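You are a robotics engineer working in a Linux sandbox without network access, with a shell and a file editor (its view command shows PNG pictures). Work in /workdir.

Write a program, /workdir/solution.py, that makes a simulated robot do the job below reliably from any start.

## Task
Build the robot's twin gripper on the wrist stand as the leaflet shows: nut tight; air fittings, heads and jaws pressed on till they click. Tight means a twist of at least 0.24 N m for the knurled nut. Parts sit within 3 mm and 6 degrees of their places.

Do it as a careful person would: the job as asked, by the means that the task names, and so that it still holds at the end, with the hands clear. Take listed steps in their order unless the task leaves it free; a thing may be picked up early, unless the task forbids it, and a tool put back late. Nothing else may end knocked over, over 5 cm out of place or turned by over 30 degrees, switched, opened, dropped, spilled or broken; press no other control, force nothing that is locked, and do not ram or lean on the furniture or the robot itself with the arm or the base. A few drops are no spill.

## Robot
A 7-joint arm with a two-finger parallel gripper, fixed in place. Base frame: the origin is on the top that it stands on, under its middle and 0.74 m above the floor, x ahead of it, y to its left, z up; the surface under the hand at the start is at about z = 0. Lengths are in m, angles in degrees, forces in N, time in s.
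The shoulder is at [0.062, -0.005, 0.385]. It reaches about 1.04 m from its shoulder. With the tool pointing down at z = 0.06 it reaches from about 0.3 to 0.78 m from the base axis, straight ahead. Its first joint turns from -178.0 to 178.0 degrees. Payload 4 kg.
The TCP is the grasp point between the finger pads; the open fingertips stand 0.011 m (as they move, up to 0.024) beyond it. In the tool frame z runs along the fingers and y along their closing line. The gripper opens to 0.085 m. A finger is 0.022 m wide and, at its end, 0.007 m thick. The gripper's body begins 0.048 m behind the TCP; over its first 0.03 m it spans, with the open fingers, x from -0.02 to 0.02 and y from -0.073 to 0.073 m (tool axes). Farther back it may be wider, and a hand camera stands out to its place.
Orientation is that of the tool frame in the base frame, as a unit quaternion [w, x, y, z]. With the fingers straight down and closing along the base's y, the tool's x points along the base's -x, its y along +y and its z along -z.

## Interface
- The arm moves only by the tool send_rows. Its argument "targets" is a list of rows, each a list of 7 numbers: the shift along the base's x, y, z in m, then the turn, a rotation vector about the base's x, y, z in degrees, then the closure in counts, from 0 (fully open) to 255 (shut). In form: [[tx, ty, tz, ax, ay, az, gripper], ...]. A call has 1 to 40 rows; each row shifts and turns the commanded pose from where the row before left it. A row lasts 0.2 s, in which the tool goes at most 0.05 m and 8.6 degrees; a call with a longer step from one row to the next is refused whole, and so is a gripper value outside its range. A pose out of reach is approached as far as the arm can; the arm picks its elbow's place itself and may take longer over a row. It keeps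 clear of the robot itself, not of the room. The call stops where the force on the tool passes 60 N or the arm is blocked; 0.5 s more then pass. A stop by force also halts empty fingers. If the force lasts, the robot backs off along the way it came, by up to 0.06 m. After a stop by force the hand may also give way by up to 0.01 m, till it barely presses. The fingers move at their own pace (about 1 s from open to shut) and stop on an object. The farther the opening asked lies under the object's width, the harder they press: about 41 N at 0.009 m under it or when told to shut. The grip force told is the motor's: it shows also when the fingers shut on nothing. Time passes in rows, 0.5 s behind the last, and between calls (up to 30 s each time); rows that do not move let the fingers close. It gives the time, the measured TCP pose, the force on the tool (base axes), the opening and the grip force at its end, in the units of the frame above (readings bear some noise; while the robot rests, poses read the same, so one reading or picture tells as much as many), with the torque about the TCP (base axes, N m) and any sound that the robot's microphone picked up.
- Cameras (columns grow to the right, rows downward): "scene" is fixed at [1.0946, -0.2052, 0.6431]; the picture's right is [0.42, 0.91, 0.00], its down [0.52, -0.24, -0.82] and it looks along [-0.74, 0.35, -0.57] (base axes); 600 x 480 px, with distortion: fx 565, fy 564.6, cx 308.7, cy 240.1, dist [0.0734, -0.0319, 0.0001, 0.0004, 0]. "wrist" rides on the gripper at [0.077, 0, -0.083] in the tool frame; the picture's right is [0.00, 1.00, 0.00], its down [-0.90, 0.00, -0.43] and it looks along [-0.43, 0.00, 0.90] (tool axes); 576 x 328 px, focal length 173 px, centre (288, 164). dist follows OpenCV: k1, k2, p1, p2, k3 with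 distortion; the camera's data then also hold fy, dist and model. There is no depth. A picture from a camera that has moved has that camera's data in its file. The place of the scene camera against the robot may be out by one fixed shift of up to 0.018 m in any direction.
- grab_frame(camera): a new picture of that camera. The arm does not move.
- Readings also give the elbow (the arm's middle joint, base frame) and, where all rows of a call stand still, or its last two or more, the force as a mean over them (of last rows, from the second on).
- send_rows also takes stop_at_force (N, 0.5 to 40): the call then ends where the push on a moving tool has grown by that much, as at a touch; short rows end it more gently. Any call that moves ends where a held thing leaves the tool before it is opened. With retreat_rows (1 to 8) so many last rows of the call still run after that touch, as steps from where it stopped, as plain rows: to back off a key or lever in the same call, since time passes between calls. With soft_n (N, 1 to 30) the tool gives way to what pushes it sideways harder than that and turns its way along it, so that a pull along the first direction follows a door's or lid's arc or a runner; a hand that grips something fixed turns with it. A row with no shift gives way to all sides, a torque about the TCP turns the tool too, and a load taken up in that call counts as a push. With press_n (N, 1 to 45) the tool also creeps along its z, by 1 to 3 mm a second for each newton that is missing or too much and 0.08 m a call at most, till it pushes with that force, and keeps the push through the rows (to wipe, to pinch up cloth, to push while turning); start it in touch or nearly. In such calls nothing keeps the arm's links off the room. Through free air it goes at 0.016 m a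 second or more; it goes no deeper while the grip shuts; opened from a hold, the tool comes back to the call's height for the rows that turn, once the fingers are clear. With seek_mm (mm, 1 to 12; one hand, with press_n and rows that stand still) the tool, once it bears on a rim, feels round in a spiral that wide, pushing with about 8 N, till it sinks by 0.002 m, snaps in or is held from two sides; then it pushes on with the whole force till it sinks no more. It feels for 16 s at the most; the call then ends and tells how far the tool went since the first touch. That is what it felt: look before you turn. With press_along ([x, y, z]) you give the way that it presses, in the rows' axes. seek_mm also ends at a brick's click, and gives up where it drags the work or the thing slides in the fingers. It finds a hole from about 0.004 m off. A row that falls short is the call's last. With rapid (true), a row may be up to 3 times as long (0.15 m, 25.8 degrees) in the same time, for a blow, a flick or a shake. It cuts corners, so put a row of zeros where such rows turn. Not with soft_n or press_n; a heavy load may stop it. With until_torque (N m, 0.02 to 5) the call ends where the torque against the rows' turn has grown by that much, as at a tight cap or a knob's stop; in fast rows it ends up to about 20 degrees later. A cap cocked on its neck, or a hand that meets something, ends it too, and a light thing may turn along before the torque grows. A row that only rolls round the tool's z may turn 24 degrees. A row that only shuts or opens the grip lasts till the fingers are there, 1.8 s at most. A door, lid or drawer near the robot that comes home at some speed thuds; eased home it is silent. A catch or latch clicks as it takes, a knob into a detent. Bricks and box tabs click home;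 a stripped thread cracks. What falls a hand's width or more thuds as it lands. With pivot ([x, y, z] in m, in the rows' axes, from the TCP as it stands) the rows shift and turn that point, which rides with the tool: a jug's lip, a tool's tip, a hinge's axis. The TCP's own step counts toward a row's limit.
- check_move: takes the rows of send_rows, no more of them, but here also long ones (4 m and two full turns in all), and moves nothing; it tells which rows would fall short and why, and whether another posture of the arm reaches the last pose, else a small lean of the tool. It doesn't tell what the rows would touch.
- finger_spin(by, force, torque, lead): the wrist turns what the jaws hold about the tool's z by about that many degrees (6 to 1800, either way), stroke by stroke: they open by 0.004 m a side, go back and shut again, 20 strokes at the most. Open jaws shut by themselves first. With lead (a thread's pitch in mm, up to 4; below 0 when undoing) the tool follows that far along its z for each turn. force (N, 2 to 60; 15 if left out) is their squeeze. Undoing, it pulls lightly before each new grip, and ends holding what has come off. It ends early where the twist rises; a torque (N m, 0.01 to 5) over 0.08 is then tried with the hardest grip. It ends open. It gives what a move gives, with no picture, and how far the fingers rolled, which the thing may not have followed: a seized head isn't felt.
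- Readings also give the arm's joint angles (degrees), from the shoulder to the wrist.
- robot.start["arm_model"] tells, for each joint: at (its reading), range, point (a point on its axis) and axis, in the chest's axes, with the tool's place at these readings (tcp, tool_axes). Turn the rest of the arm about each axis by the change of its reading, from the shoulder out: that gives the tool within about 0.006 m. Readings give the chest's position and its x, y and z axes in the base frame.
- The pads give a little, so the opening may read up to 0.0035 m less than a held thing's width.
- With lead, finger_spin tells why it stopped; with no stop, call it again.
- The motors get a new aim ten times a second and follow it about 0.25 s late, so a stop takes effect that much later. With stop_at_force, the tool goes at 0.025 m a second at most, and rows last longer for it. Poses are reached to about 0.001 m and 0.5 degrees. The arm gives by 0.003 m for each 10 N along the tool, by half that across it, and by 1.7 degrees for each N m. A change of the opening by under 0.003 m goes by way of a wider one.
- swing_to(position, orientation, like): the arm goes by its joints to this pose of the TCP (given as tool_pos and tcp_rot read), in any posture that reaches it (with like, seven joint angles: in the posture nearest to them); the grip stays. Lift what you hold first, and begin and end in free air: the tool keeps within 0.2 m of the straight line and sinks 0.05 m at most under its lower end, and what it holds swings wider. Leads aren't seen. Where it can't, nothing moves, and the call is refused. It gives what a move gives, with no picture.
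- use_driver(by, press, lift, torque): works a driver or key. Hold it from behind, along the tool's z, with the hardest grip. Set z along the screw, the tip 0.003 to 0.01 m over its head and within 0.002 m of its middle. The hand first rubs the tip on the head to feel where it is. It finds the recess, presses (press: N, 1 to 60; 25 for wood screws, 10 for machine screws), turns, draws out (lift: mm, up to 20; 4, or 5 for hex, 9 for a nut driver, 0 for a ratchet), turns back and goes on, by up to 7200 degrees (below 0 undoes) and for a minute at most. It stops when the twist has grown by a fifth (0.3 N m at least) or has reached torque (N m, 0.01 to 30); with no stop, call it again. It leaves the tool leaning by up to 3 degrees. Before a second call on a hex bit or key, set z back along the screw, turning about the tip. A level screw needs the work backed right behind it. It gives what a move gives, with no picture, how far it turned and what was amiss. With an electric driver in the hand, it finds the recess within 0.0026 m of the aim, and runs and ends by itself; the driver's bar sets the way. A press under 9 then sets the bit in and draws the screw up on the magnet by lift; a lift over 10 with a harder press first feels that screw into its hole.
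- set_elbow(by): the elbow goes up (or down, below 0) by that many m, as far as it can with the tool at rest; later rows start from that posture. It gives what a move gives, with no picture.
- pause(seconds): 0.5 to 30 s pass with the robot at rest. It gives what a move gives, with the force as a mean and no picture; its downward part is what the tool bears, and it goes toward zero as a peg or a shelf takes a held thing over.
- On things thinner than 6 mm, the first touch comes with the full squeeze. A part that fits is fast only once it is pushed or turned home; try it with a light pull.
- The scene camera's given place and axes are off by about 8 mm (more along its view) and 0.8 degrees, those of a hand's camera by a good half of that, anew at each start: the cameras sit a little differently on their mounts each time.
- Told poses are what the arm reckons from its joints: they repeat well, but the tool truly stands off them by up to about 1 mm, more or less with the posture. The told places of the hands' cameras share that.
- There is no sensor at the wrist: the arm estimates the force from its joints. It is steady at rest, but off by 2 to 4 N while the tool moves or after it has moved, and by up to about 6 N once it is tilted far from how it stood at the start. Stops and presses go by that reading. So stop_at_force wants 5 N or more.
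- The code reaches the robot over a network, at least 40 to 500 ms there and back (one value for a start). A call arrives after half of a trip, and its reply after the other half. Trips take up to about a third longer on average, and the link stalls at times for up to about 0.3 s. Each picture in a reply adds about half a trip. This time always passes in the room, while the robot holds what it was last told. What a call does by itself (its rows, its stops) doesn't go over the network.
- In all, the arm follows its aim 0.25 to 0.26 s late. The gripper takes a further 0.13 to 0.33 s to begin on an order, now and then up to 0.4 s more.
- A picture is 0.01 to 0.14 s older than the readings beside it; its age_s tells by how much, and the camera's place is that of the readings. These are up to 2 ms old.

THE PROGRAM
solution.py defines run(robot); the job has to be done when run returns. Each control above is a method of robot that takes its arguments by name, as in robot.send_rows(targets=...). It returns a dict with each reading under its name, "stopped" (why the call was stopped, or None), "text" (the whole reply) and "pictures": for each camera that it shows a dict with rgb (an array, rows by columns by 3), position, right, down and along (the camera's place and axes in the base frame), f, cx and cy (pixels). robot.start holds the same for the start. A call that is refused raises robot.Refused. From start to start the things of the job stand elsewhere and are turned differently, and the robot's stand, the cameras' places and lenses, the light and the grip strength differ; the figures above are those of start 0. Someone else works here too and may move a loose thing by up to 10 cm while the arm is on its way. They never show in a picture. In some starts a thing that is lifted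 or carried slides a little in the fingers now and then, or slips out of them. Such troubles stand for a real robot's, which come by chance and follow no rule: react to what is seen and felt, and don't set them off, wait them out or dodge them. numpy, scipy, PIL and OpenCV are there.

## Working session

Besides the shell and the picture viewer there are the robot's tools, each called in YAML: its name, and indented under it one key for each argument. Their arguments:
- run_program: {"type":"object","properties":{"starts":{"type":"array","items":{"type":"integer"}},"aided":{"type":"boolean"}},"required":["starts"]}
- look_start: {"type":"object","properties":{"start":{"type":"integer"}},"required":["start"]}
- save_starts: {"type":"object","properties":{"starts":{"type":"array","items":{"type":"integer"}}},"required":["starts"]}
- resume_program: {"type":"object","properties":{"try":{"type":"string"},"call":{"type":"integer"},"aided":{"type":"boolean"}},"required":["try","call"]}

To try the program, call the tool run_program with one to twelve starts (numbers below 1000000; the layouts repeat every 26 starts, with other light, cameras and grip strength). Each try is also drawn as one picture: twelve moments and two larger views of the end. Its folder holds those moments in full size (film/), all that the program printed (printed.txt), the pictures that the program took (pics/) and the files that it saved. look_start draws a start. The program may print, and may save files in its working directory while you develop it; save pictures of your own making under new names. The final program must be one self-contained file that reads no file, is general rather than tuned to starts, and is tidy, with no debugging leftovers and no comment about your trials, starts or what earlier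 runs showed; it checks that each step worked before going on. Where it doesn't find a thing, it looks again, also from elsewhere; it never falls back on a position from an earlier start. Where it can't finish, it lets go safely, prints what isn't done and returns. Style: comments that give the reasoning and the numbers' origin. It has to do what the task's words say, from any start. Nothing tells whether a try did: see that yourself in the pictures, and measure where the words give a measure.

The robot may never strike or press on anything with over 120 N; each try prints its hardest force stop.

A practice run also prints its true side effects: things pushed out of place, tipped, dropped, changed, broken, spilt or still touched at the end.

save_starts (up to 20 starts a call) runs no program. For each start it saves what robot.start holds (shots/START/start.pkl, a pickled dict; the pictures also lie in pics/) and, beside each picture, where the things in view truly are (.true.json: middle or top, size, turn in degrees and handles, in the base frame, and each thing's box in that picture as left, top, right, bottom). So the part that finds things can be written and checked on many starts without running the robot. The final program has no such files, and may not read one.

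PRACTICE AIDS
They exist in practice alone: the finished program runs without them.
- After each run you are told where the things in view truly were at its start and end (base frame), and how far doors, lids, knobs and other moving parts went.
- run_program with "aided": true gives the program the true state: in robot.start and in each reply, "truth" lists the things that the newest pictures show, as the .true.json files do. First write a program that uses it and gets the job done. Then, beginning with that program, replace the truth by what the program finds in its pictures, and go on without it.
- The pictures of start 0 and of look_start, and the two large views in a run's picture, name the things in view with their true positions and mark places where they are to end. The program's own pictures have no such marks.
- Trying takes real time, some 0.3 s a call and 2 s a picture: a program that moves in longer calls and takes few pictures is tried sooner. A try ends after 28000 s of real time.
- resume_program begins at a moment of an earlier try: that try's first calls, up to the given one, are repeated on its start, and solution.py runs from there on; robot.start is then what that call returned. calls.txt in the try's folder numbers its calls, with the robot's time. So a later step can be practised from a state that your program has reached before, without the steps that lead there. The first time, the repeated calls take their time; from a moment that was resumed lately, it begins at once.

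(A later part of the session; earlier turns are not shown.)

```bash
cd /workdir && cat src/50_world.py
```

```text
# ------------------------------------------------------------------- world

MAP_RANGE = 1.3         # maps of the table go this far from the robot


def inside(polygon, points):
    """How far the points lie inside a convex outline, given by its sides' equations."""
    return -(points[..., :2] @ polygon[:, :2].T + polygon[:, 2]).max(-1)


def table_points(bare, focal, centre, pose):
    """Where the bare table of a picture lies, as far out as the arm can get."""
    solid = cv2.erode(bare.astype(np.uint8), np.ones((9, 9), np.uint8))
    rows, columns = np.nonzero(solid[::4, ::4])
    rays = np.column_stack([(4 * np.column_stack([columns, rows]) - centre) / focal,
                            np.ones(len(rows))]) @ pose[:3, :3].T
    rays = rays[rays[:, 2] < -0.3 * norm(rays, axis=1)]
    points = (pose[:3, 3] - rays * pose[2, 3] / rays[:, 2:])[:, :2]
    return points[norm(points, axis=1) < MAP_RANGE]


def table_grid(table, step):
    """Points of the table's top within the arm's reach, a step apart."""
    marks = np.arange(-1.1, 1.1, step)
    points = np.stack(np.meshgrid(marks, marks, [0.0]), -1).reshape(-1, 3)
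    points = points[norm(points[:, :2] - SHOULDER[:2], axis=1) < 1.04]
    return points[inside(table, points) > 0]


def grid_cells(points, size):
    """Row and column of points in a map of the table with cells of this size."""
    index = np.clip(np.rint((points[..., :2] + MAP_RANGE) / size), 0, 2 * MAP_RANGE / size - 1)
    return tuple(np.moveaxis(index.astype(int), -1, 0))


def ground_map(things, ceiling):
    """How high these things stand, in cells of 2 mm, without what begins above a ceiling."""
    heights = np.zeros((round(MAP_RANGE / MM),) * 2, np.float32)
    pieces = [moved(thing.pose, hull.points) for thing in things for hull in thing.kind.shape.hulls]
    for corners in sorted(pieces, key=lambda corners: corners[:, 2].max()):
        if corners[:, 2].min() < ceiling:
            outline = np.int32(np.column_stack(grid_cells(corners, 2 * MM)[::-1]))
            cv2.fillConvexPoly(heights, cv2.convexHull(outline), corners[:, 2].max())
    return heights


def strangers(evidence, points):
    """Those of the points just above which the pictures show something not yet known."""
    found = np.zeros(len(points), bool)
    # Of a dowel only the top differs from the table, so two heights are tried.
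    for height in (0.010, 0.031):
        raised, votes, total = points + [0, 0, height], 0, 1e-9
        for one in evidence:
            where, seen = one.locate(raised)
            weight = seen / ((raised - one.view.pose[:3, 3]) ** 2).sum(1) ** 2
            votes, total = votes + weight * one.foreign[where], total + weight
        found |= votes / total > 0.55
    return points[found]


def guesses(kind, attitudes, seeds, evidence, ground=None, samples=60):
    """Poses of a kind over the seeds, one for each place, in the order that its colours suit.

    It is tried at any yaw in each of the attitudes: on the table, or else let down onto a
    map of the ground, and then free to tip as well. At first only a few samples of its
    surface are compared.
    """
    shape, free = kind.shape, float(ground is not None)
    sizes = np.sort(np.ptp(shape.corners, axis=0))
    step = np.clip(sizes[1] / 4, 0.003, 0.025)
    swing = np.clip(np.degrees(step / sizes[2]) * 3, 18 * free, 30)
    seeds = seeds[np.unique(np.rint(seeds[:, :2] / step), axis=0, return_index=True)[1]]

    def ranked(poses, count, keep):
        scores = np.concatenate([match_colours(shape, batch, evidence, count)[0]
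                                 for batch in np.array_split(poses, len(poses) // 2000 + 1)])
        return poses[np.argsort(-scores)[:np.clip((scores > 5).sum(), 1, keep)]]

    def spread(attitude):
        period = kind.period if abs(attitude[2, 2]) > 0.99 else 360
        for yaw in np.arange(0, period, swing):
            poses = np.tile(turn("z", yaw) @ attitude, (len(seeds), 1, 1))
            poses[:, :2, 3] += seeds[:, :2]
            if free:
                points = moved(turn("z", yaw) @ attitude, shape.skin[::len(shape.skin) // 100])
                under = ground[grid_cells(points + seeds[:, None], 2 * MM)]
                poses[:, 2, 3] += np.maximum((under - points[:, 2]).max(1), 0)
            yield poses

    poses = np.vstack([ranked(np.vstack(list(spread(attitude))), samples, 2000 // len(attitudes))
                       for attitude in attitudes])
    poses = ranked(poses, 3 * samples, 2000)
    random = np.random.default_rng(0)
    while len(poses):
        # Each guess is bettered by trying small motions at random, on a shrinking scale.
        best = poses[0]
        for scale in (1, 0.7, 0.5, 0.3, 0.2, 0.1):
            motions = random.normal(0, scale, (50, 6)) * [1, 1, free, free, free, 1]
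            middle = moved(best, shape.middle)
            trials = [twist(middle + motion[:3] * step, motion[3:] * swing) @ shift(*-middle) @ best
                      for motion in motions]
            best = ranked(np.array([best] + trials), 5 * samples, 1)[0]
        yield best
        apart = norm(((poses - poses[0]) @ np.append(shape.middle, 1))[:, :3], axis=1)
        unlike = np.abs(poses[:, :3, 2] @ poses[0, :3, 2]) < 0.8
        poses = poses[(apart > max(shape.radius, 0.03)) | (unlike & bool(free))]


class World:
    """What is known of the table and the things on it, and the pictures it rests on."""

    def __init__(self):
        self.camera = Camera()
        self.views = []
        self.table_corners, self.table = np.zeros((0, 2)), None
        self.wall = None
        self.leaflet, self.stand, self.holder = Thing(LEAFLET), Thing(STAND), Thing(HOLDER)
        self.parts = [Thing(kind, None, base, seat) for kind, base, seat in STEPS]
        self.mount = Thing(MOUNT, np.eye(4))
        self.things = [self.mount, self.leaflet, self.stand, self.holder, *self.parts]

    def imagined(self):
        """A copy in which things can be moved about."""
        world = copy.copy(self)
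        world.things = [copy.copy(thing) for thing in self.things]
        world.parts = world.things[-len(self.parts):]
        return world

    def known(self, *but):
        return [thing for thing in self.things if thing.pose is not None and thing not in but]

    def loose(self, *but):
        return [part for part in self.known(*but) if part in self.parts and not part.seated]

    def missing(self):
        return [thing for thing in self.things if thing.pose is None]

    def seat_of(self, part):
        return self.stand.pose @ part.seat

    def base_of(self, part):
        return next(thing for thing in self.things if thing.kind is part.base)

    def is_next(self, part):
        """Whether all the steps before this part's are done."""
        return all(other.done for other in self.parts[:self.parts.index(part)])

    def hides(self, part, eye):
        """Whether anything is between a part and the eye."""
        return any(other.kind.shape.hides(moved(inverse(other.pose), part.middle[None]),
                                          moved(inverse(other.pose), eye))[0]
                   for other in self.known(part))

    def piles(self, *but):
        """Points as high as a part that fell may now reach, on the table or on what is near."""
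        for part in self.missing():
            # A part is carried at least 30 mm up. A head on its end is 84 mm tall.
            if part.last_seen is not None and part.last_seen[2] > 0.03:
                points = np.vstack([table_grid(self.table, 0.02)]
                                   + [moved(thing.pose, thing.kind.shape.cloud)
                                      for thing in self.known(self.mount, self.leaflet, *but)])
                yield (points[norm((points - part.last_seen)[:, :2], axis=1) < 0.15]
                       + UP * min(2 * part.kind.shape.radius, 0.084))

    def forget(self, thing):
        """The thing isn't where it was, and the pictures so far would mislead."""
        thing.last_seen, thing.pose = thing.middle, None
        thing.seated = thing.done = False
        self.views = []

    def widen_table(self, points):
        points = np.vstack([self.table_corners, points])
        if len(points) > 3:
            hull = ConvexHull(points)
            self.table_corners, self.table = points[hull.vertices], hull.equations

    def add_view(self, view):
        """Takes a view in; a loose thing that it shows to be gone is forgotten."""
        self.widen_table(table_points(view.bare, view.focal, view.centre, view.pose))

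        def contradicts(evidence):
            agreement, judged, facing = match_colours(thing.kind.shape, thing.pose[None],
                                                      [evidence], 200)[:, 0]
            return judged > max(60, facing / 2) and agreement < 0

        # The first test is quick, but takes no account of what may hide the thing.
        rough = self.evidence(view, *self.things)
        for thing in (self.holder, *self.parts):
            if (thing.pose is not None and not thing.seated and contradicts(rough)
                    and contradicts(self.evidence(view, thing))):
                self.forget(thing)
        self.views = self.views[-23:] + [view]

    def evidence(self, view, *but):
        return Evidence(view, Solid([prism(self.table_corners / MM, -1, 0)]), self.known(*but))

    def sightings(self, thing, views, place):
        """The thing in these views, for fit_edges; `place` turns unknowns into its pose."""
        others = [(other.kind.shape, other.pose) for other in self.known(thing)]
        return [Sighting(view, thing.kind.shape,
                         lambda x, back=inverse(view.pose): back @ place(x), others)
                for view in views]

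    def refit(self, thing, pose, views, reaches, doubt=0.004, free=False):
        """The pose moved to fit the edges, and the share that fits. Unless free, it stays level."""
        middle = moved(pose, thing.kind.shape.middle)
        swing = np.degrees(doubt / thing.kind.shape.radius)
        spread = np.repeat([doubt, swing], 3)
        axes = np.eye(6) if free else np.eye(6)[[0, 1, 5]]

        def place(x):
            return twist(middle + x @ axes[:, :3], x @ axes[:, 3:]) @ shift(*-middle) @ pose

        unknowns, share = fit_edges(self.sightings(thing, views, place), axes @ spread, reaches)
        return place(unknowns), share

    def recognise(self, things, fallen=False):
        """Looks for these things on the table in the pictures at hand, upright unless fallen."""
        seeds, found = table_grid(self.table, 0.003), {}
        while wanted := {thing.kind: thing for thing in things[::-1] if thing.pose is None}:
            evidence = [self.evidence(view) for view in self.views[-9:]]
            seeds = strangers(evidence, seeds)
            if not len(seeds):
                return
            # Guesses are kept from round to round, but all are made anew before giving up.
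            if not any(score > 0 for score, _ in found.values()):
                found = {}
            for kind in wanted.keys() - found.keys():
                poses = [pose for rest in kind.rests()[:None if fallen else 1]
                         for pose in itertools.islice(guesses(kind, [rest], seeds, evidence), 3)]
                poses = [other for pose in poses for other in kind.mistakable(pose)]
                found[kind] = self.best_of(wanted[kind], poses, evidence)
            # What explains the most pixels goes first: a small shape can hide in a big thing.
            best = wanted[max(found, key=lambda kind: found[kind][0])]
            score, pose = found.pop(best.kind)
            if score <= 0:
                return
            best.pose = pose
            found = {kind: (score, pose) for kind, (score, pose) in found.items()
                     if norm(moved(pose, kind.shape.middle) - best.middle)
                     > kind.shape.radius + best.kind.shape.radius + 0.02}

    def recognise_tumbled(self, part, place, least_share):
        """Looks around a place for a part that may have fallen onto or against other things."""
        kind = part.kind
        self.recognise([part] + self.missing(), fallen=True)
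        flat, part.pose = part.pose, None
        views = sorted(self.views, key=lambda view: norm(view.pose[:3, 3] - place))[:4]
        evidence = [self.evidence(view) for view in views]
        poses = [nudged(self.seat_of(part), UP * height * MM)
                 for height in range(0, kind.lead_in + 1, 5)]
        things = self.known(self.mount, self.leaflet)
        # It may lie beneath the stand's disc and the bar, which begin 42 mm up, or on top.
        for ceiling, lowest in ((0.04, 0), (1, 0.04)):
            ground = ground_map(things, ceiling)
            away = cv2.distanceTransform(np.uint8(ground <= lowest), cv2.DIST_L2, 3) * 2 * MM
            seeds = table_grid(self.table, 0.003)
            cells = grid_cells(seeds, 2 * MM)
            seeds[:, 2] = ground[cells]
            # If it isn't seen lying flat, what it leans on may be a lost part too.
            propped = (away[cells] < kind.shape.radius) | (flat is None and lowest == 0)
            near = norm((seeds - place)[:, :2], axis=1) < 0.2
            seeds = strangers(evidence, seeds[propped & near])
            if len(seeds):
                poses += [other for pose in itertools.islice(
                    guesses(kind, kind.attitudes(), seeds, evidence, ground), 6)
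                          for other in kind.mistakable(pose)]
        score, pose = self.best_of(part, poses, evidence, True, least_share)
        # A pose that is free to tip always fits a little better.
        if flat is not None and self.best_of(part, [flat], evidence)[0] >= 0.85 * score:
            part.pose = flat
        elif score > 0:
            part.pose = kind.rolled_level(pose)
        if part.pose is not None:
            # What was where it is now has been pushed aside.
            for other in self.loose(part):
                if self.overlap(other, other.pose, [part]) > 3 * MM:
                    other.last_seen, other.pose = other.middle, None
            self.recognise(self.missing(), fallen=True)

    def oddest_place(self, but):
        """Where the most is seen that isn't accounted for, away from these places; or None."""
        points = strangers([self.evidence(view) for view in self.views],
                           table_grid(self.table, 0.005))
        away = cdist(points, np.reshape(but, (-1, 3)) * [1, 1, 0]).min(1, initial=1)
        points = points[away > 0.08]
        return points[(cdist(points, points) < 0.015).sum(1).argmax()] if len(points) else None

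    def best_of(self, thing, poses, evidence, free=False, least_share=0.6):
        """Fits guesses to the edges. Returns the best one's score, 0 if none holds, and pose."""
        return max((self.judge(thing, pose, evidence, free, least_share) for pose in poses),
                   key=first_item)

    def judge(self, thing, pose, evidence, free, least_share):
        shape = thing.kind.shape
        sums = np.array([match_colours(shape, pose[None], [one], 300)[:, 0] for one in evidence])
        if sums[:, 0].sum() < max(0.1 * sums[:, 1].sum(), 5):
            return 0, pose
        best = [evidence[i] for i in np.argsort(-sums[:, 1])[:4 if free else 2] if sums[i, 1] > 0]
        pose, share = self.refit(thing, pose, [one.view for one in best],
                                 (6, 4, 3, 2, 1.5) if free else (4, 2.5, 1.5), free=free)
        agreement, judged, _ = match_colours(shape, pose[None], evidence, 600)[:, 0]
        in_sight = (sums[:, 1] / sums[:, 2]).max()
        spill = spill_over(shape, pose, best)
        DEBUG(thing, pose, agreement, judged, share, in_sight, spill, self.has_room(thing, pose))
        # Right guesses meet over 0.7 of their edges and wrong ones about half. The two biggest
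        # things are found before the camera is calibrated, when it is a few pixels off.
        if thing in (self.leaflet, self.stand):
            good = agreement > max(0.5 * judged, 2500) and share > 0.15 and spill < 0.4
        else:
            good = (agreement > max(0.25 * judged, 15) and share - spill / 2 > least_share
                    and in_sight > 0.25 and self.has_room(thing, pose))
        return agreement * share * good, pose

    def has_room(self, thing, pose):
        """Whether a thing could be at this pose, for all that is known to be near it."""
        if thing.seat is not None and norm((pose - self.seat_of(thing))[:2, 3]) < 0.005:
            return True
        # The holder's holes take a dowel, and a part that fell may have pushed loose ones aside.
        yielding = [self.holder] + (self.loose() if thing.last_seen is not None else [])
        return self.overlap(thing, pose, self.known(thing, self.mount, self.leaflet,
                                                    *yielding)) < 3 * MM

    @staticmethod
    def overlap(thing, pose, others):
        """How deep a thing at this pose would be in the table or in these others."""
        shape = thing.kind.shape
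        points = moved(pose, shape.skin[::3])
        near = [other for other in others
                if norm(other.middle - points[0]) < other.kind.shape.radius + 2 * shape.radius]
        return -min([points[:, 2].min()]
                    + [other.kind.shape.gaps(moved(inverse(other.pose), points)).min()
                       for other in near])

    def confirm(self, part, view):
        """Fits a part anew in a close view; failing that, looks for it all over the view."""
        if part.pose is not None:
            # One view tells where a part is on the table, but not how it leans on something.
            free = not part.kind.lies_flat(part.pose)
            views = self.views[-4:] if free else [view]
            evidence = [self.evidence(one, part) for one in views]
            _, judged, facing = match_colours(part.kind.shape, part.pose[None], evidence[-1:], 300)
            if judged < 0.3 * facing:
                return      # it is hidden from here, so the grasp has to tell
            rough = self.refit(part, part.pose, views, (7, 4), free=free)[0]
            # Where it is expected, it needn't show as many edges as it takes to find it.
            score, pose = self.best_of(part, [part.pose, rough], evidence, free, least_share=0.4)
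            if score > 0:
                # A jaw that was found with one end hidden may have been taken end for end.
                # From the side, though, both ways score within a tenth of each other.
                rival, turned = self.judge(part, pose @ part.kind.end_for_end, evidence, free, 0.6)
                part.pose = turned if rival > 1.12 * score and not part.kind.reversible else pose
                return
            self.forget(part)
            self.views = [view]
        self.recognise([part])

    def calibrate(self, views, reaches):
        """Fits the camera's place on the tool, and the stand's on the table, to its edges."""
        mount, pose = self.camera.mount, self.stand.pose

        def results(x):
            return mount @ twist(x[:3], x[3:6]), pose @ shift(x[6], x[7]) @ turn("z", x[8])

        def place(x, view):
            new_mount, new_pose = results(x)
            return inverse(view.tool @ new_mount) @ new_pose

        sightings = [Sighting(view, STAND.shape, partial(place, view=view), []) for view in views]
        # The task gives the camera's error as a good half of 8 mm and 0.8 degrees.
        unknowns, share = fit_edges(sightings, [0.005] * 3 + [0.5] * 3 + [0.008, 0.008, 2], reaches)
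        self.camera.mount, self.stand.pose = results(unknowns)
        return share

    def refit_best(self, thing, motions, views, reaches, doubt=0.004):
        """Refits a thing from several poses, and keeps the one that the edges bear out best."""
        thing.pose = max((self.refit(thing, thing.pose @ motion, views, reaches, doubt)
                          for motion in motions), key=lambda fit: fit[1])[0]

    def orient_stand(self, views):
        """Settles the stand's turn: its foot is nearly square, and its two holes nearly alike."""
        self.refit_best(self.stand, [turn("z", degrees) for degrees in range(0, 180, 10)],
                        views, (6, 3, 1.5))
        self.refit_best(self.stand, STAND.twins(), views, (1.5, 1.5))

    def find_leaflet(self):
        """Only its foot shows against the table, so its middle is sought well around that."""
        evidence = [self.evidence(view, self.leaflet) for view in self.views[-9:]]
        seeds = strangers(evidence, table_grid(self.table, 0.02))
        around = np.array(list(itertools.product((-0.08, 0, 0.08), (-0.08, 0, 0.08), (0,))))
        if len(seeds):
            poses = guesses(LEAFLET, LEAFLET.rests(), (seeds[:, None] + around).reshape(-1, 3),
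                            evidence, samples=200)
            poses = [self.refit(self.leaflet, pose, self.views, (12, 8), doubt=0.02)[0]
                     for pose in itertools.islice(poses, 3)]
            score, pose = self.best_of(self.leaflet, poses, evidence)
            if score > 0:
                self.leaflet.pose = pose
                self.place_wall()

    def place_wall(self):
        """The leaflet stands with its back to the wall, a good 20 mm from it."""
        # Its ends look much like the wall, so its colours leave it free to slide along.
        self.refit_best(self.leaflet, [shift(x) for x in np.linspace(-0.15, 0.15, 11)],
                        self.views, (12, 8, 4, 2), doubt=0.02)
        normal = self.leaflet.pose[:3, 1]
        self.wall = np.append(normal, -normal @ moved(self.leaflet.pose, np.array([0, 0.116, 0])))

    def clarity(self, view, points, hidden=True):
        """How likely a view is to give away a part at each of the points.

        The thin dowel is sure to be recognised from 0.3 m, and hardly from 0.6 m.
        """
        if hidden:
            seen = self.evidence(view).locate(points)[1]
        else:
            # The fingers reach up to about six tenths of the picture's height.
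            pixels = view.pixels(moved(inverse(view.pose), points))
            seen = ((pixels > 0) & (pixels < view.size * (1, 0.6))).all(1)
        return seen * np.interp(norm(points - view.pose[:3, 3], axis=1), (0.3, 0.7), (0.9, 0))

    def unexplored(self, things):
        """Points just above the table, and how much a look at each may help to find things."""
        points, interest = table_grid(self.table, 0.02), 0
        for thing in things:
            away = 0 if thing.last_seen is None else norm((points - thing.last_seen)[:, :2], axis=1)
            interest = interest + 0.02 + np.exp(-(away / 0.12) ** 2) * np.ones(len(points))
        # Something that shows but isn't recognised yet is worth a closer look.
        evidence = [self.evidence(view) for view in self.views[-9:]]
        unknown = strangers(evidence, table_grid(self.table, 0.005))
        interest[cdist(points, unknown).min(1, initial=1) < 0.015] *= 4
        points[:, 2] = 0.015
        for view in self.views:
            interest *= 1 - self.clarity(view, points)
        return points, interest
```

run_program:
  starts: [300,301,302,303,304,305,306,307,308,309,310,311]
  aided: false

```text
start 300: the program ran to its end; ended at 733 s after 339 calls; force stops 0; side effects: none; picture: runs/040_start300/film.png
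truly, at the start (base frame, m): thick dowel middle [0.448, 0.398, 0.016], turned -167.0 degrees; thin dowel middle [0.163, 0.241, 0.016], turned 93.0 degrees; carrier bar middle [0.658, 0.445, 0.011], turned -133.0 degrees; thick washer middle [0.4, 0.127, 0.005], turned 76.0 degrees; knurled nut middle [0.253, 0.237, 0.011], turned -56.0 degrees; air fitting middle [0.257, 0.306, 0.019], turned 144.0 degrees; air fitting middle [0.124, 0.442, 0.019], turned 143.0 degrees; blue gripper head middle [0.467, 0.224, 0.028], turned -143.0 degrees; black vee jaw middle [0.527, 0.487, 0.022], turned -98.0 degrees; black vee jaw middle [0.655, 0.529, 0.022], turned -78.0 degrees; orange gripper head middle [0.163, 0.125, 0.028], turned 57.0 degrees; white vee jaw middle [0.23, 0.446, 0.022], turned -88.0 degrees; white vee jaw middle [0.314, -0.085, 0.022], turned -166.0 degrees; leaflet middle [0.645, 0.157, 0.133], turned -134.0 degrees; dowel holder middle [0.269, 0.057, 0.008], turned -135.0 degrees
truly, at the end (base frame, m): thick dowel middle [0.408, 0.344, 0.063], turned -165.0 degrees; thin dowel middle [0.364, 0.3, 0.063], turned 48.0 degrees; carrier bar middle [0.386, 0.322, 0.071], turned -135.0 degrees; thick washer middle [0.386, 0.322, 0.077], turned 102.0 degrees; knurled nut middle [0.385, 0.322, 0.093], turned -74.0 degrees; air fitting middle [0.466, 0.402, 0.081], turned 133.0 degrees; air fitting middle [0.306, 0.242, 0.081], turned 103.0 degrees; blue gripper head middle [0.435, 0.371, 0.1], turned -135.0 degrees; black vee jaw middle [0.454, 0.351, 0.138], turned -135.0 degrees; black vee jaw middle [0.415, 0.391, 0.138], turned -135.0 degrees; orange gripper head middle [0.337, 0.273, 0.1], turned 45.0 degrees; white vee jaw middle [0.317, 0.293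, 0.138], turned -135.0 degrees; white vee jaw middle [0.357, 0.253, 0.138], turned -135.0 degrees; dowel holder middle [0.269, 0.057, 0.008], turned -135.0 degrees; leaflet middle [0.645, 0.157, 0.133], turned -134.0 degrees
Trying again: the air fitting isn't where it was seen.
The twin gripper is built.

start 301: the program ran to its end; ended at 832 s after 339 calls; force stops 0; side effects: none; picture: runs/040_start301/film.png
truly, at the start (base frame, m): thick dowel middle [0.533, 0.192, 0.016], turned 44.0 degrees; thin dowel middle [0.603, 0.179, 0.016], turned 100.0 degrees; carrier bar middle [0.025, 0.462, 0.011], turned 78.0 degrees; thick washer middle [0.532, 0.035, 0.005], turned -10.0 degrees; knurled nut middle [0.352, 0.119, 0.011], turned 152.0 degrees; air fitting middle [0.471, 0.243, 0.019], turned -19.0 degrees; air fitting middle [0.538, 0.416, 0.019], turned 86.0 degrees; blue gripper head middle [0.427, 0.364, 0.028], turned 126.0 degrees; black vee jaw middle [0.274, 0.238, 0.022], turned -143.0 degrees; black vee jaw middle [0.04, 0.3, 0.022], turned 16.0 degrees; orange gripper head middle [0.872, 0.178, 0.028], turned -19.0 degrees; white vee jaw middle [0.567, 0.279, 0.022], turned 119.0 degrees; white vee jaw middle [0.664, 0.433, 0.022], turned 61.0 degrees
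truly, at the end (base frame, m): thin dowel middle [0.431, 0.245, 0.063], turned 116.0 degrees; carrier bar middle [0.401, 0.245, 0.071], turned 0.0 degrees; thick washer middle [0.4, 0.245, 0.077], turned 25.0 degrees; knurled nut middle [0.4, 0.245, 0.093], turned 149.0 degrees; air fitting middle [0.514, 0.245, 0.081], turned -14.0 degrees; air fitting middle [0.288, 0.245, 0.081], turned 105.0 degrees; blue gripper head middle [0.332, 0.245, 0.1], turned -180.0 degrees; black vee jaw middle [0.332, 0.217, 0.138], turned 180.0 degrees; black vee jaw middle [0.332, 0.273, 0.138], turned 0.0 degrees; orange gripper head middle [0.47, 0.245, 0.1], turned 0.0 degrees; white vee jaw middle [0.47, 0.217, 0.138], turned 180.0 degrees; white vee jaw middle [0.47, 0.273, 0.138], turned 0.0 degrees; dowel holder middle [0.67, 0.35, 0.008], turned 0.0 degrees; leaflet middle [0.382, 0.547, 0.133], turned 3.0 degrees
The twin gripper is built.

start 302: the program ran to its end; ended at 937 s after 419 calls; force stops 0; side effects: none; picture: runs/040_start302/film.png
truly, at the start (base frame, m): thick dowel middle [0.503, 0.339, 0.016], turned -23.0 degrees; thin dowel middle [0.339, -0.139, 0.016], turned -132.0 degrees; carrier bar middle [0.759, 0.504, 0.011], turned -111.0 degrees; thick washer middle [0.545, 0.069, 0.005], turned -168.0 degrees; knurled nut middle [0.644, 0.349, 0.011], turned -97.0 degrees; air fitting middle [0.435, -0.072, 0.019], turned -128.0 degrees; air fitting middle [0.356, 0.124, 0.019], turned 40.0 degrees; blue gripper head middle [0.597, 0.398, 0.028], turned 129.0 degrees; black vee jaw middle [0.571, 0.321, 0.022], turned -26.0 degrees; black vee jaw middle [0.567, 0.511, 0.022], turned 66.0 degrees; orange gripper head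 middle [0.378, 0.295, 0.028], turned 70.0 degrees; white vee jaw middle [0.367, 0.189, 0.022], turned 145.0 degrees; white vee jaw middle [0.526, -0.032, 0.022], turned 36.0 degrees; leaflet middle [0.789, 0.091, 0.133], turned -132.0 degrees; dowel holder middle [0.41, -0.014, 0.008], turned -135.0 degrees
truly, at the end (base frame, m): thick dowel middle [0.549, 0.273, 0.063], turned -46.0 degrees; thin dowel middle [0.505, 0.229, 0.063], turned -165.0 degrees; carrier bar middle [0.527, 0.251, 0.071], turned -135.0 degrees; thick washer middle [0.527, 0.251, 0.077], turned -153.0 degrees; knurled nut middle [0.527, 0.251, 0.093], turned -105.0 degrees; air fitting middle [0.447, 0.171, 0.081], turned -103.0 degrees; air fitting middle [0.606, 0.331, 0.081], turned 47.0 degrees; blue gripper head middle [0.575, 0.3, 0.1], turned 45.0 degrees; black vee jaw middle [0.555, 0.32, 0.138], turned 45.0 degrees; black vee jaw middle [0.595, 0.28, 0.138], turned 45.0 degrees; orange gripper head middle [0.478, 0.202, 0.1], turned 45.0 degrees; white vee jaw middle [0.458, 0.222, 0.138], turned 45.0 degrees; white vee jaw middle [0.498, 0.182, 0.138], turned 45.0 degrees; dowel holder middle [0.41, -0.014, 0.008], turned -135.0 degrees; leaflet middle [0.789, 0.091, 0.133], turned -132.0 degrees
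Trying again: the thin dowel slipped out of the fingers.
Trying again: the thin dowel isn't where it was seen.
Trying again: the blue gripper head slipped out of the fingers.
The twin gripper is built.

start 303: the program ran to its end; ended at 867 s after 355 calls; force stops 0; side effects: none; picture: runs/040_start303/film.png
truly, at the start (base frame, m): thick dowel middle [0.196, -0.493, 0.016], turned 76.0 degrees; thin dowel middle [0.069, -0.668, 0.016], turned 119.0 degrees; carrier bar middle [0.235, -0.15, 0.011], turned -89.0 degrees; thick washer middle [0.02, -0.448, 0.005], turned 16.0 degrees; knurled nut middle [0.281, -0.381, 0.011], turned 63.0 degrees; air fitting middle [0.127, -0.644, 0.019], turned 98.0 degrees; air fitting middle [0.046, -0.521, 0.019], turned 76.0 degrees; blue gripper head middle [0.27, -0.483, 0.028], turned 105.0 degrees; black vee jaw middle [-0.034, -0.4, 0.022], turned -137.0 degrees; black vee jaw middle [0.005, -0.267, 0.022], turned 58.0 degrees; orange gripper head middle [0.16, -0.779, 0.028], turned 34.0 degrees; white vee jaw middle [0.092, -0.505, 0.022], turned -13.0 degrees; white vee jaw middle [0.171, -0.568, 0.022], turned -120.0 degrees; leaflet middle [0.453, -0.383, 0.133], turned -93.0 degrees
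truly, at the end (base frame, m): thick dowel middle [0.145, -0.369, 0.063], turned 53.0 degrees; thin dowel middle [0.145, -0.431, 0.063], turned 120.0 degrees; carrier bar middle [0.145, -0.401, 0.071], turned -90.0 degrees; thick washer middle [0.145, -0.4, 0.077], turned 34.0 degrees; knurled nut middle [0.145, -0.4, 0.093], turned 25.0 degrees; air fitting middle [0.146, -0.288, 0.081], turned 107.0 degrees; air fitting middle [0.145, -0.514, 0.081], turned 85.0 degrees; blue gripper head middle [0.146, -0.332, 0.1], turned 90.0 degrees; black vee jaw middle [0.118, -0.332, 0.138], turned -90.0 degrees; black vee jaw middle [0.174, -0.331, 0.138], turned 90.0 degrees; orange gripper head middle [0.145, -0.47, 0.1], turned 89.0 degrees; white vee jaw middle [0.173, -0.47, 0.138], turned -91.0 degrees; white vee jaw middle [0.117, -0.469, 0.138], turned -91.0 degrees; dowel holder middle [0.25, -0.67, 0.008], turned -90.0 degrees; leaflet middle [0.453, -0.383, 0.133], turned -93.0 degrees
Trying again: the thin dowel isn't where it was seen.
The twin gripper is built.

start 304: the program ran to its end; ended at 836 s after 367 calls; force stops 0; side effects: none; picture: runs/040_start304/film.png
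truly, at the start (base frame, m): thick dowel middle [0.508, -0.465, 0.016], turned 6.0 degrees; thin dowel middle [0.357, -0.253, 0.016], turned 107.0 degrees; carrier bar middle [0.366, 0.132, 0.011], turned 12.0 degrees; thick washer middle [0.215, -0.488, 0.005], turned 100.0 degrees; knurled nut middle [0.273, -0.405, 0.011], turned -83.0 degrees; air fitting middle [0.21, -0.439, 0.019], turned 54.0 degrees; air fitting middle [0.184, -0.546, 0.019], turned 173.0 degrees; blue gripper head middle [0.271, -0.053, 0.028], turned 35.0 degrees; black vee jaw middle [0.421, -0.116, 0.022], turned 171.0 degrees; black vee jaw middle [0.231, 0.213, 0.022], turned 169.0 degrees; orange gripper head middle [0.096, -0.169, 0.028], turned 83.0 degrees; white vee jaw middle [0.408, -0.303, 0.022], turned 160.0 degrees; white vee jaw middle [0.29, -0.631, 0.022], turned 3.0 degrees; dowel holder middle [0.35, -0.47, 0.008], turned -90.0 degrees
truly, at the end (base frame, m): thin dowel middle [0.245, -0.231, 0.063], turned 104.0 degrees; carrier bar middle [0.246, -0.2, 0.071], turned -90.0 degrees; thick washer middle [0.246, -0.2, 0.077], turned 141.0 degrees; knurled nut middle [0.245, -0.2, 0.093], turned -89.0 degrees; air fitting middle [0.246, -0.087, 0.081], turned 177.0 degrees; air fitting middle [0.245, -0.313, 0.081], turned -180.0 degrees; blue gripper head middle [0.246, -0.131, 0.1], turned 90.0 degrees; black vee jaw middle [0.218, -0.131, 0.138], turned 89.0 degrees; black vee jaw middle [0.274, -0.131, 0.138], turned 90.0 degrees; orange gripper head middle [0.245, -0.269, 0.1], turned 90.0 degrees; white vee jaw middle [0.217, -0.269, 0.138], turned 90.0 degrees; white vee jaw middle [0.273, -0.269, 0.138], turned 90.0 degrees; dowel holder middle [0.35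, -0.47, 0.008], turned -90.0 degrees; leaflet middle [0.559, -0.192, 0.133], turned -92.0 degrees
The twin gripper is built.

start 305: the program ran to its end; ended at 719 s after 326 calls; force stops 0; side effects: none; picture: runs/040_start305/film.png
truly, at the start (base frame, m): thick dowel middle [0.704, 0.015, 0.016], turned 139.0 degrees; thin dowel middle [0.579, 0.063, 0.016], turned 148.0 degrees; carrier bar middle [0.144, 0.312, 0.011], turned -1.0 degrees; thick washer middle [0.332, 0.178, 0.005], turned -17.0 degrees; knurled nut middle [0.344, 0.318, 0.011], turned 159.0 degrees; air fitting middle [0.825, 0.144, 0.019], turned 38.0 degrees; air fitting middle [0.601, 0.14, 0.019], turned -25.0 degrees; blue gripper head middle [0.493, 0.014, 0.028], turned 164.0 degrees; black vee jaw middle [0.444, 0.325, 0.022], turned -11.0 degrees; black vee jaw middle [0.193, 0.223, 0.022], turned 80.0 degrees; orange gripper head middle [0.922, 0.184, 0.028], turned -26.0 degrees; white vee jaw middle [0.643, 0.224, 0.022], turned 79.0 degrees; white vee jaw middle [0.74, 0.14, 0.022], turned 61.0 degrees; leaflet middle [0.515, 0.482, 0.133], turned -2.0 degrees
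truly, at the end (base frame, m): thick dowel middle [0.419, 0.195, 0.063], turned 151.0 degrees; thin dowel middle [0.481, 0.195, 0.063], turned 158.0 degrees; carrier bar middle [0.45, 0.195, 0.071], turned 0.0 degrees; thick washer middle [0.45, 0.195, 0.077], turned -31.0 degrees; knurled nut middle [0.45, 0.195, 0.093], turned 114.0 degrees; air fitting middle [0.563, 0.195, 0.081], turned 59.0 degrees; air fitting middle [0.337, 0.196, 0.081], turned 4.0 degrees; blue gripper head middle [0.381, 0.196, 0.1], turned 180.0 degrees; black vee jaw middle [0.381, 0.168, 0.138], turned -1.0 degrees; black vee jaw middle [0.382, 0.224, 0.138], turned 180.0 degrees; orange gripper head middle [0.519, 0.195, 0.1], turned 0.0 degrees; white vee jaw middle [0.519, 0.167, 0.138], turned 180.0 degrees; white vee jaw middle [0.519, 0.223, 0.138], turned 180.0 degrees; leaflet middle [0.515, 0.482, 0.133], turned -2.0 degrees; dowel holder middle [0.72, 0.3, 0.008], turned 0.0 degrees
The twin gripper is built.

start 306: the program ran to its end; ended at 994 s after 448 calls; force stops 0; side effects: none; picture: runs/040_start306/film.png
truly, at the start (base frame, m): thick dowel middle [0.561, -0.124, 0.016], turned 115.0 degrees; thin dowel middle [0.505, 0.142, 0.016], turned -121.0 degrees; carrier bar middle [0.773, 0.531, 0.011], turned -102.0 degrees; thick washer middle [0.404, 0.17, 0.005], turned 24.0 degrees; knurled nut middle [0.613, 0.342, 0.011], turned 143.0 degrees; air fitting middle [0.462, 0.328, 0.019], turned -3.0 degrees; air fitting middle [0.645, 0.207, 0.019], turned 28.0 degrees; blue gripper head middle [0.578, 0.398, 0.028], turned -52.0 degrees; black vee jaw middle [0.653, 0.378, 0.022], turned 145.0 degrees; black vee jaw middle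 [0.745, 0.306, 0.022], turned 53.0 degrees; orange gripper head middle [0.2, 0.148, 0.028], turned 129.0 degrees; white vee jaw middle [0.468, 0.116, 0.022], turned 117.0 degrees; white vee jaw middle [0.37, 0.3, 0.022], turned 170.0 degrees
truly, at the end (base frame, m): thick dowel middle [0.549, 0.273, 0.063], turned -125.0 degrees; thin dowel middle [0.505, 0.229, 0.063], turned -119.0 degrees; carrier bar middle [0.527, 0.251, 0.071], turned -135.0 degrees; thick washer middle [0.527, 0.251, 0.077], turned 35.0 degrees; knurled nut middle [0.527, 0.251, 0.093], turned 117.0 degrees; air fitting middle [0.607, 0.331, 0.081], turned -2.0 degrees; air fitting middle [0.447, 0.171, 0.081], turned 29.0 degrees; blue gripper head middle [0.576, 0.3, 0.1], turned -135.0 degrees; black vee jaw middle [0.556, 0.319, 0.138], turned 45.0 degrees; black vee jaw middle [0.596, 0.28, 0.138], turned 45.0 degrees; orange gripper head middle [0.479, 0.202, 0.1], turned 45.0 degrees; white vee jaw middle [0.498, 0.182, 0.138], turned -135.0 degrees; white vee jaw middle [0.459, 0.222, 0.138], turned -135.0 degrees; leaflet middle [0.742, 0.055, 0.133], turned -130.0 degrees; dowel holder middle [0.41, -0.014, 0.008], turned -135.0 degrees
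Trying again: the thick dowel slipped out of the fingers.
Trying again: the orange gripper head slipped out of the fingers.
The twin gripper is built.

start 307: the program ran to its end; ended at 819 s after 362 calls; force stops 0; side effects: none; picture: runs/040_start307/film.png
truly, at the start (base frame, m): thick dowel middle [0.258, 0.138, 0.016], turned 79.0 degrees; thin dowel middle [0.515, -0.101, 0.016], turned 99.0 degrees; carrier bar middle [0.176, 0.341, 0.011], turned 110.0 degrees; thick washer middle [0.46, -0.185, 0.005], turned -69.0 degrees; knurled nut middle [0.283, 0.061, 0.011], turned 176.0 degrees; air fitting middle [0.724, -0.104, 0.019], turned 24.0 degrees; air fitting middle [0.792, -0.115, 0.019], turned -147.0 degrees; blue gripper head middle [0.231, -0.1, 0.028], turned -22.0 degrees; black vee jaw middle [0.297, -0.048, 0.022], turned -24.0 degrees; black vee jaw middle [0.342, 0.13, 0.022], turned 123.0 degrees; orange gripper head middle [0.751, -0.266, 0.028], turned 114.0 degrees; white vee jaw middle [0.599, -0.274, 0.022], turned 105.0 degrees; white vee jaw middle [0.496, -0.259, 0.022], turned -61.0 degrees; leaflet middle [0.612, 0.169, 0.133], turned -45.0 degrees; dowel holder middle [0.651, -0.156, 0.008], turned -45.0 degrees
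truly, at the end (base frame, m): thick dowel middle [0.363, -0.017, 0.063], turned 33.0 degrees; thin dowel middle [0.407, -0.061, 0.063], turned 102.0 degrees; carrier bar middle [0.385, -0.039, 0.071], turned -45.0 degrees; thick washer middle [0.385, -0.039, 0.077], turned -56.0 degrees; knurled nut middle [0.385, -0.039, 0.093], turned 130.0 degrees; air fitting middle [0.305, 0.041, 0.081], turned 85.0 degrees; air fitting middle [0.465, -0.119, 0.081], turned -160.0 degrees; blue gripper head middle [0.336, 0.01, 0.1], turned 135.0 degrees; black vee jaw middle [0.356, 0.03, 0.138], turned 136.0 degrees; black vee jaw middle [0.316, -0.01, 0.138], turned 135.0 degrees; orange gripper head middle [0.434, -0.088, 0.1], turned 135.0 degrees; white vee jaw middle [0.414, -0.108, 0.138], turned 136.0 degrees; white vee jaw middle [0.454, -0.068, 0.138], turned -45.0 degrees; dowel holder middle [0.651, -0.156, 0.008], turned -45.0 degrees; leaflet middle [0.612, 0.169, 0.133], turned -45.0 degrees
Trying again: the grasp on the carrier bar failed.
The twin gripper is built.

start 308: the program ran to its end; ended at 1193 s after 506 calls; force stops 0; side effects: none; picture: runs/040_start308/film.png
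truly, at the start (base frame, m): thick dowel middle [0.103, -0.618, 0.016], turned 7.0 degrees; thin dowel middle [-0.034, -0.477, 0.016], turned 67.0 degrees; carrier bar middle [0.225, -0.092, 0.011], turned -81.0 degrees; thick washer middle [0.053, -0.559, 0.005], turned -122.0 degrees; knurled nut middle [0.157, -0.468, 0.011], turned -39.0 degrees; air fitting middle [0.049, -0.368, 0.019], turned 83.0 degrees; air fitting middle [0.371, -0.57, 0.019], turned 98.0 degrees; blue gripper head middle [0.123, -0.15, 0.028], turned -74.0 degrees; black vee jaw middle [0.258, -0.289, 0.022], turned 171.0 degrees; black vee jaw middle [0.049, -0.242, 0.022], turned 3.0 degrees; orange gripper head middle [0.444, -0.681, 0.028], turned 132.0 degrees; white vee jaw middle [0.136, -0.752, 0.022], turned 57.0 degrees; white vee jaw middle [0.191, -0.532, 0.022], turned -133.0 degrees; leaflet middle [0.438, -0.326, 0.133], turned -96.0 degrees
truly, at the end (base frame, m): thick dowel middle [0.145, -0.319, 0.063], turned 29.0 degrees; thin dowel middle [0.145, -0.381, 0.063], turned 85.0 degrees; carrier bar middle [0.145, -0.351, 0.071], turned -90.0 degrees; thick washer middle [0.145, -0.351, 0.077], turned -100.0 degrees; knurled nut middle [0.145, -0.35, 0.093], turned -45.0 degrees; air fitting middle [0.145, -0.238, 0.081], turned 131.0 degrees; air fitting middle [0.144, -0.464, 0.081], turned 76.0 degrees; blue gripper head middle [0.145, -0.282, 0.1], turned -90.0 degrees; black vee jaw middle [0.117, -0.282, 0.138], turned 90.0 degrees; black vee jaw middle [0.173, -0.282, 0.138], turned 90.0 degrees; orange gripper head middle [0.145, -0.42, 0.1], turned 90.0 degrees; white vee jaw middle [0.173, -0.42, 0.138], turned 90.0 degrees; white vee jaw middle [0.117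, -0.42, 0.138], turned -90.0 degrees; leaflet middle [0.438, -0.326, 0.133], turned -96.0 degrees; dowel holder middle [0.25, -0.62, 0.008], turned -90.0 degrees
Trying again: the thick dowel slipped out of the fingers.
Trying again: the thick dowel was hemmed in.
Trying again: the knurled nut slipped out of the fingers.
The twin gripper is built.

start 309: the program ran to its end; ended at 987 s after 381 calls; force stops 0; side effects: none; picture: runs/040_start309/film.png
truly, at the start (base frame, m): thick dowel middle [0.667, 0.26, 0.016], turned -87.0 degrees; thin dowel middle [0.78, 0.554, 0.016], turned -30.0 degrees; carrier bar middle [0.3, 0.26, 0.011], turned 35.0 degrees; thick washer middle [0.549, 0.07, 0.005], turned -162.0 degrees; knurled nut middle [0.633, 0.152, 0.011], turned -1.0 degrees; air fitting middle [0.736, 0.543, 0.019], turned 23.0 degrees; air fitting middle [0.552, 0.283, 0.019], turned -74.0 degrees; blue gripper head middle [0.35, 0.077, 0.028], turned -70.0 degrees; black vee jaw middle [0.351, 0.2, 0.022], turned -62.0 degrees; black vee jaw middle [0.397, 0.164, 0.022], turned -14.0 degrees; orange gripper head middle [0.6, 0.384, 0.028], turned 164.0 degrees; white vee jaw middle [0.612, 0.283, 0.022], turned 23.0 degrees; white vee jaw middle [0.575, 0.628, 0.022], turned -10.0 degrees; leaflet middle [0.253, 0.473, 0.133], turned 45.0 degrees
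truly, at the end (base frame, m): thin dowel middle [0.485, 0.266, 0.063], turned -23.0 degrees; carrier bar middle [0.464, 0.244, 0.071], turned 45.0 degrees; thick washer middle [0.464, 0.244, 0.077], turned -136.0 degrees; knurled nut middle [0.463, 0.244, 0.093], turned -4.0 degrees; air fitting middle [0.544, 0.324, 0.081], turned 24.0 degrees; air fitting middle [0.383, 0.164, 0.081], turned -77.0 degrees; blue gripper head middle [0.415, 0.195, 0.1], turned -135.0 degrees; black vee jaw middle [0.434, 0.176, 0.138], turned -135.0 degrees; black vee jaw middle [0.395, 0.215, 0.138], turned 45.0 degrees; orange gripper head middle [0.512, 0.293, 0.1], turned -135.0 degrees; white vee jaw middle [0.532, 0.273, 0.138], turned 45.0 degrees; white vee jaw middle [0.493, 0.313, 0.138], turned 45.0 degrees; dowel holder middle [0.58, 0.509, 0.008], turned 45.0 degrees; leaflet middle [0.253, 0.473, 0.133], turned 45.0 degrees
The twin gripper is built.

start 310: the program ran to its end; ended at 797 s after 335 calls; force stops 0; side effects: none; picture: runs/040_start310/film.png
truly, at the start (base frame, m): thick dowel middle [0.653, 0.12, 0.016], turned 1.0 degrees; thin dowel middle [0.736, 0.243, 0.016], turned -168.0 degrees; carrier bar middle [0.166, 0.267, 0.011], turned -2.0 degrees; thick washer middle [0.581, 0.203, 0.005], turned 0.0 degrees; knurled nut middle [0.373, 0.286, 0.011], turned -176.0 degrees; air fitting middle [0.879, 0.24, 0.019], turned -69.0 degrees; air fitting middle [0.625, 0.033, 0.019], turned 132.0 degrees; blue gripper head middle [0.396, 0.013, 0.028], turned -92.0 degrees; black vee jaw middle [0.17, 0.088, 0.022], turned 43.0 degrees; black vee jaw middle [0.289, 0.17, 0.022], turned 125.0 degrees; orange gripper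 head middle [0.505, 0.054, 0.028], turned 78.0 degrees; white vee jaw middle [0.568, 0.121, 0.022], turned 54.0 degrees; white vee jaw middle [0.514, 0.301, 0.022], turned 132.0 degrees; dowel holder middle [0.72, 0.3, 0.008], turned 0.0 degrees
truly, at the end (base frame, m): thick dowel middle [0.419, 0.195, 0.063], turned 6.0 degrees; thin dowel middle [0.481, 0.195, 0.063], turned -160.0 degrees; carrier bar middle [0.45, 0.196, 0.071], turned 0.0 degrees; thick washer middle [0.451, 0.195, 0.077], turned 3.0 degrees; knurled nut middle [0.45, 0.195, 0.093], turned 153.0 degrees; air fitting middle [0.563, 0.195, 0.081], turned -54.0 degrees; air fitting middle [0.337, 0.196, 0.081], turned 167.0 degrees; blue gripper head middle [0.381, 0.196, 0.1], turned 0.0 degrees; black vee jaw middle [0.381, 0.224, 0.138], turned 0.0 degrees; black vee jaw middle [0.381, 0.168, 0.138], turned 180.0 degrees; orange gripper head middle [0.519, 0.195, 0.1], turned 180.0 degrees; white vee jaw middle [0.519, 0.223, 0.138], turned 180.0 degrees; white vee jaw middle [0.519, 0.167, 0.138], turned 180.0 degrees; leaflet middle [0.507, 0.498, 0.133], turned -2.0 degrees; dowel holder middle [0.72, 0.3, 0.008], turned 0.0 degrees
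The twin gripper is built.

start 311: the program ran to its end; ended at 1089 s after 492 calls; force stops 0; side effects: none; picture: runs/040_start311/film.png
truly, at the start (base frame, m): thick dowel middle [0.712, 0.121, 0.016], turned -1.0 degrees; thin dowel middle [0.489, 0.419, 0.016], turned -122.0 degrees; carrier bar middle [0.916, 0.188, 0.011], turned -158.0 degrees; thick washer middle [0.512, 0.32, 0.005], turned -39.0 degrees; knurled nut middle [0.516, 0.102, 0.011], turned 146.0 degrees; air fitting middle [0.204, 0.247, 0.019], turned -39.0 degrees; air fitting middle [0.452, 0.234, 0.019], turned 31.0 degrees; blue gripper head middle [0.851, -0.002, 0.028], turned -136.0 degrees; black vee jaw middle [0.619, 0.101, 0.022], turned -75.0 degrees; black vee jaw middle [0.756, 0.209, 0.022], turned 35.0 degrees; orange gripper head middle [0.365, 0.25, 0.028], turned 140.0 degrees; white vee jaw middle [0.44, 0.18, 0.022], turned 132.0 degrees; white vee jaw middle [0.288, 0.327, 0.022], turned -80.0 degrees; leaflet middle [0.493, -0.089, 0.133], turned -179.0 degrees; dowel holder middle [0.28, 0.1, 0.008], turned -180.0 degrees
truly, at the end (base frame, m): thick dowel middle [0.581, 0.205, 0.063], turned 16.0 degrees; thin dowel middle [0.519, 0.205, 0.063], turned -142.0 degrees; carrier bar middle [0.551, 0.205, 0.071], turned 180.0 degrees; knurled nut middle [0.55, 0.205, 0.093], turned 148.0 degrees; air fitting middle [0.438, 0.206, 0.081], turned 119.0 degrees; air fitting middle [0.664, 0.205, 0.081], turned 60.0 degrees; blue gripper head middle [0.62, 0.205, 0.1], turned 180.0 degrees; black vee jaw middle [0.62, 0.233, 0.138], turned 0.0 degrees; black vee jaw middle [0.619, 0.177, 0.138], turned 0.0 degrees; orange gripper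 head middle [0.482, 0.205, 0.1], turned 180.0 degrees; white vee jaw middle [0.482, 0.233, 0.138], turned -180.0 degrees; white vee jaw middle [0.482, 0.177, 0.138], turned 0.0 degrees; leaflet middle [0.493, -0.089, 0.133], turned -179.0 degrees; dowel holder middle [0.28, 0.1, 0.008], turned -180.0 degrees
Trying again: the air fitting isn't where it was seen.
Trying again: the air fitting slipped out of the fingers.
Trying again: the air fitting slipped out of the fingers.
Trying again: the orange gripper head slipped out of the fingers.
The twin gripper is built.
```

View /workdir/runs/040_start309/film.png

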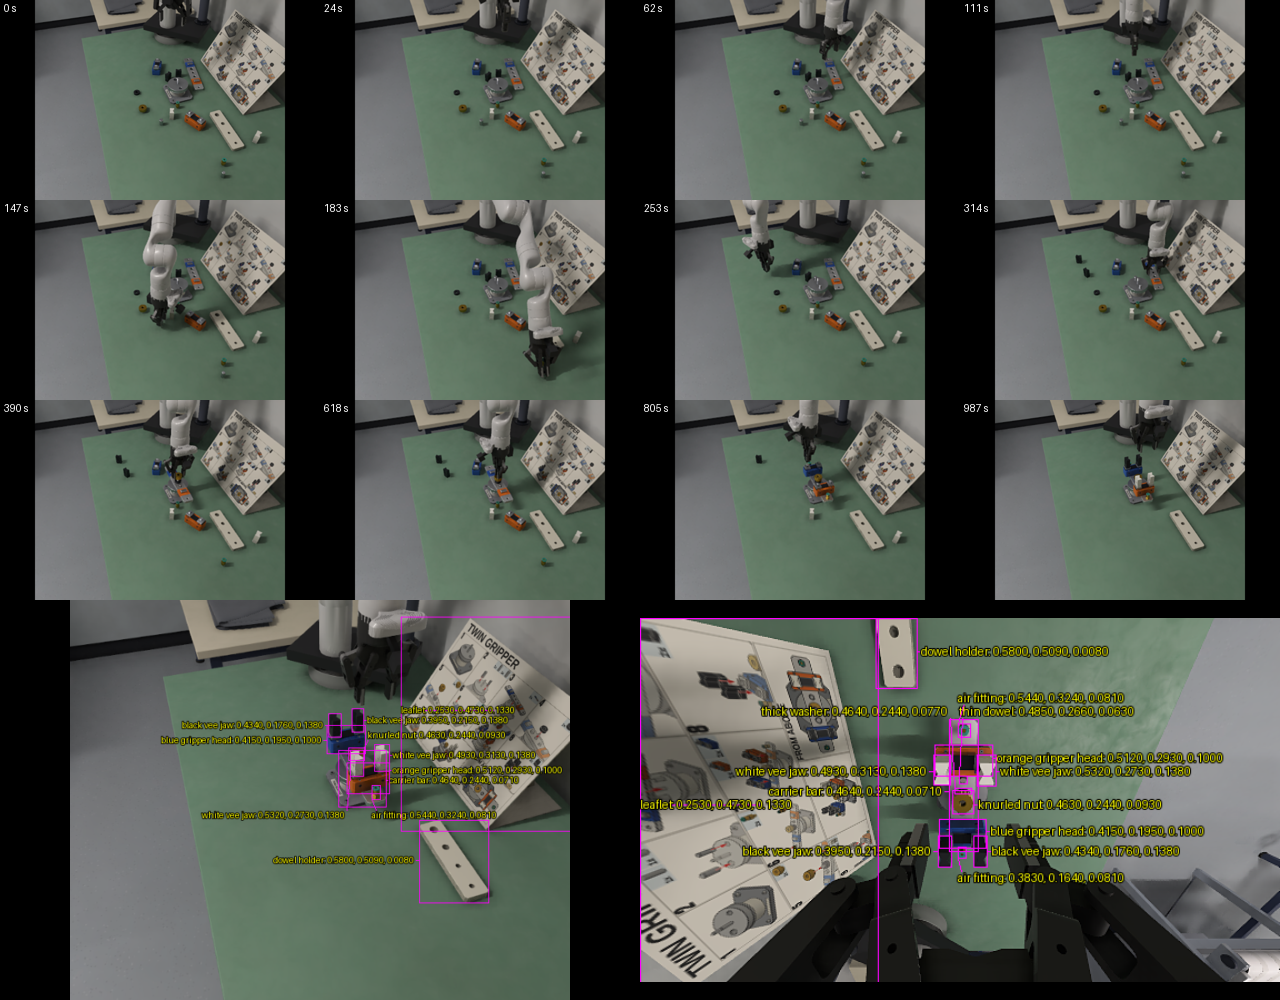

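```bash
cd /workdir && cp solution.py v/solution_run040.py; ls runs/040_start309 runs/040_start309/film; ls runs/040_start309/pics | wc -l; ls v | head -60; df -h /workdir | tail -1
```

```text
runs/040_start309:
calls.txt
film
film.png
pics
printed.txt
solution.py

runs/040_start309/film:
00_0s.png
01_24s.png
02_62s.png
03_111s.png
04_147s.png
05_183s.png
06_253s.png
07_314s.png
08_390s.png
09_618s.png
10_805s.png
11_987s.png
148
a.png
a.txt
b.png
b.txt
c.png
ck198.pkl
ck206.pkl
col.pkl
cols.pkl
confirms.pkl
helds.pkl
leaf0.png
mem.txt
mounts.pkl
o1
o192.txt
o195.txt
o2
r1.txt
r2.txt
sheet0.png
sheet1.png
sheet2.png
solution_run040.py
src_ctx10_start
src_ctx11_start
src_ctx4_start
src_ctx5_start
src_ctx6_start
src_ctx7_start
src_ctx8_start
src_ctx9_start
/dev/vda        252G  8.4G   73G  11% /
```

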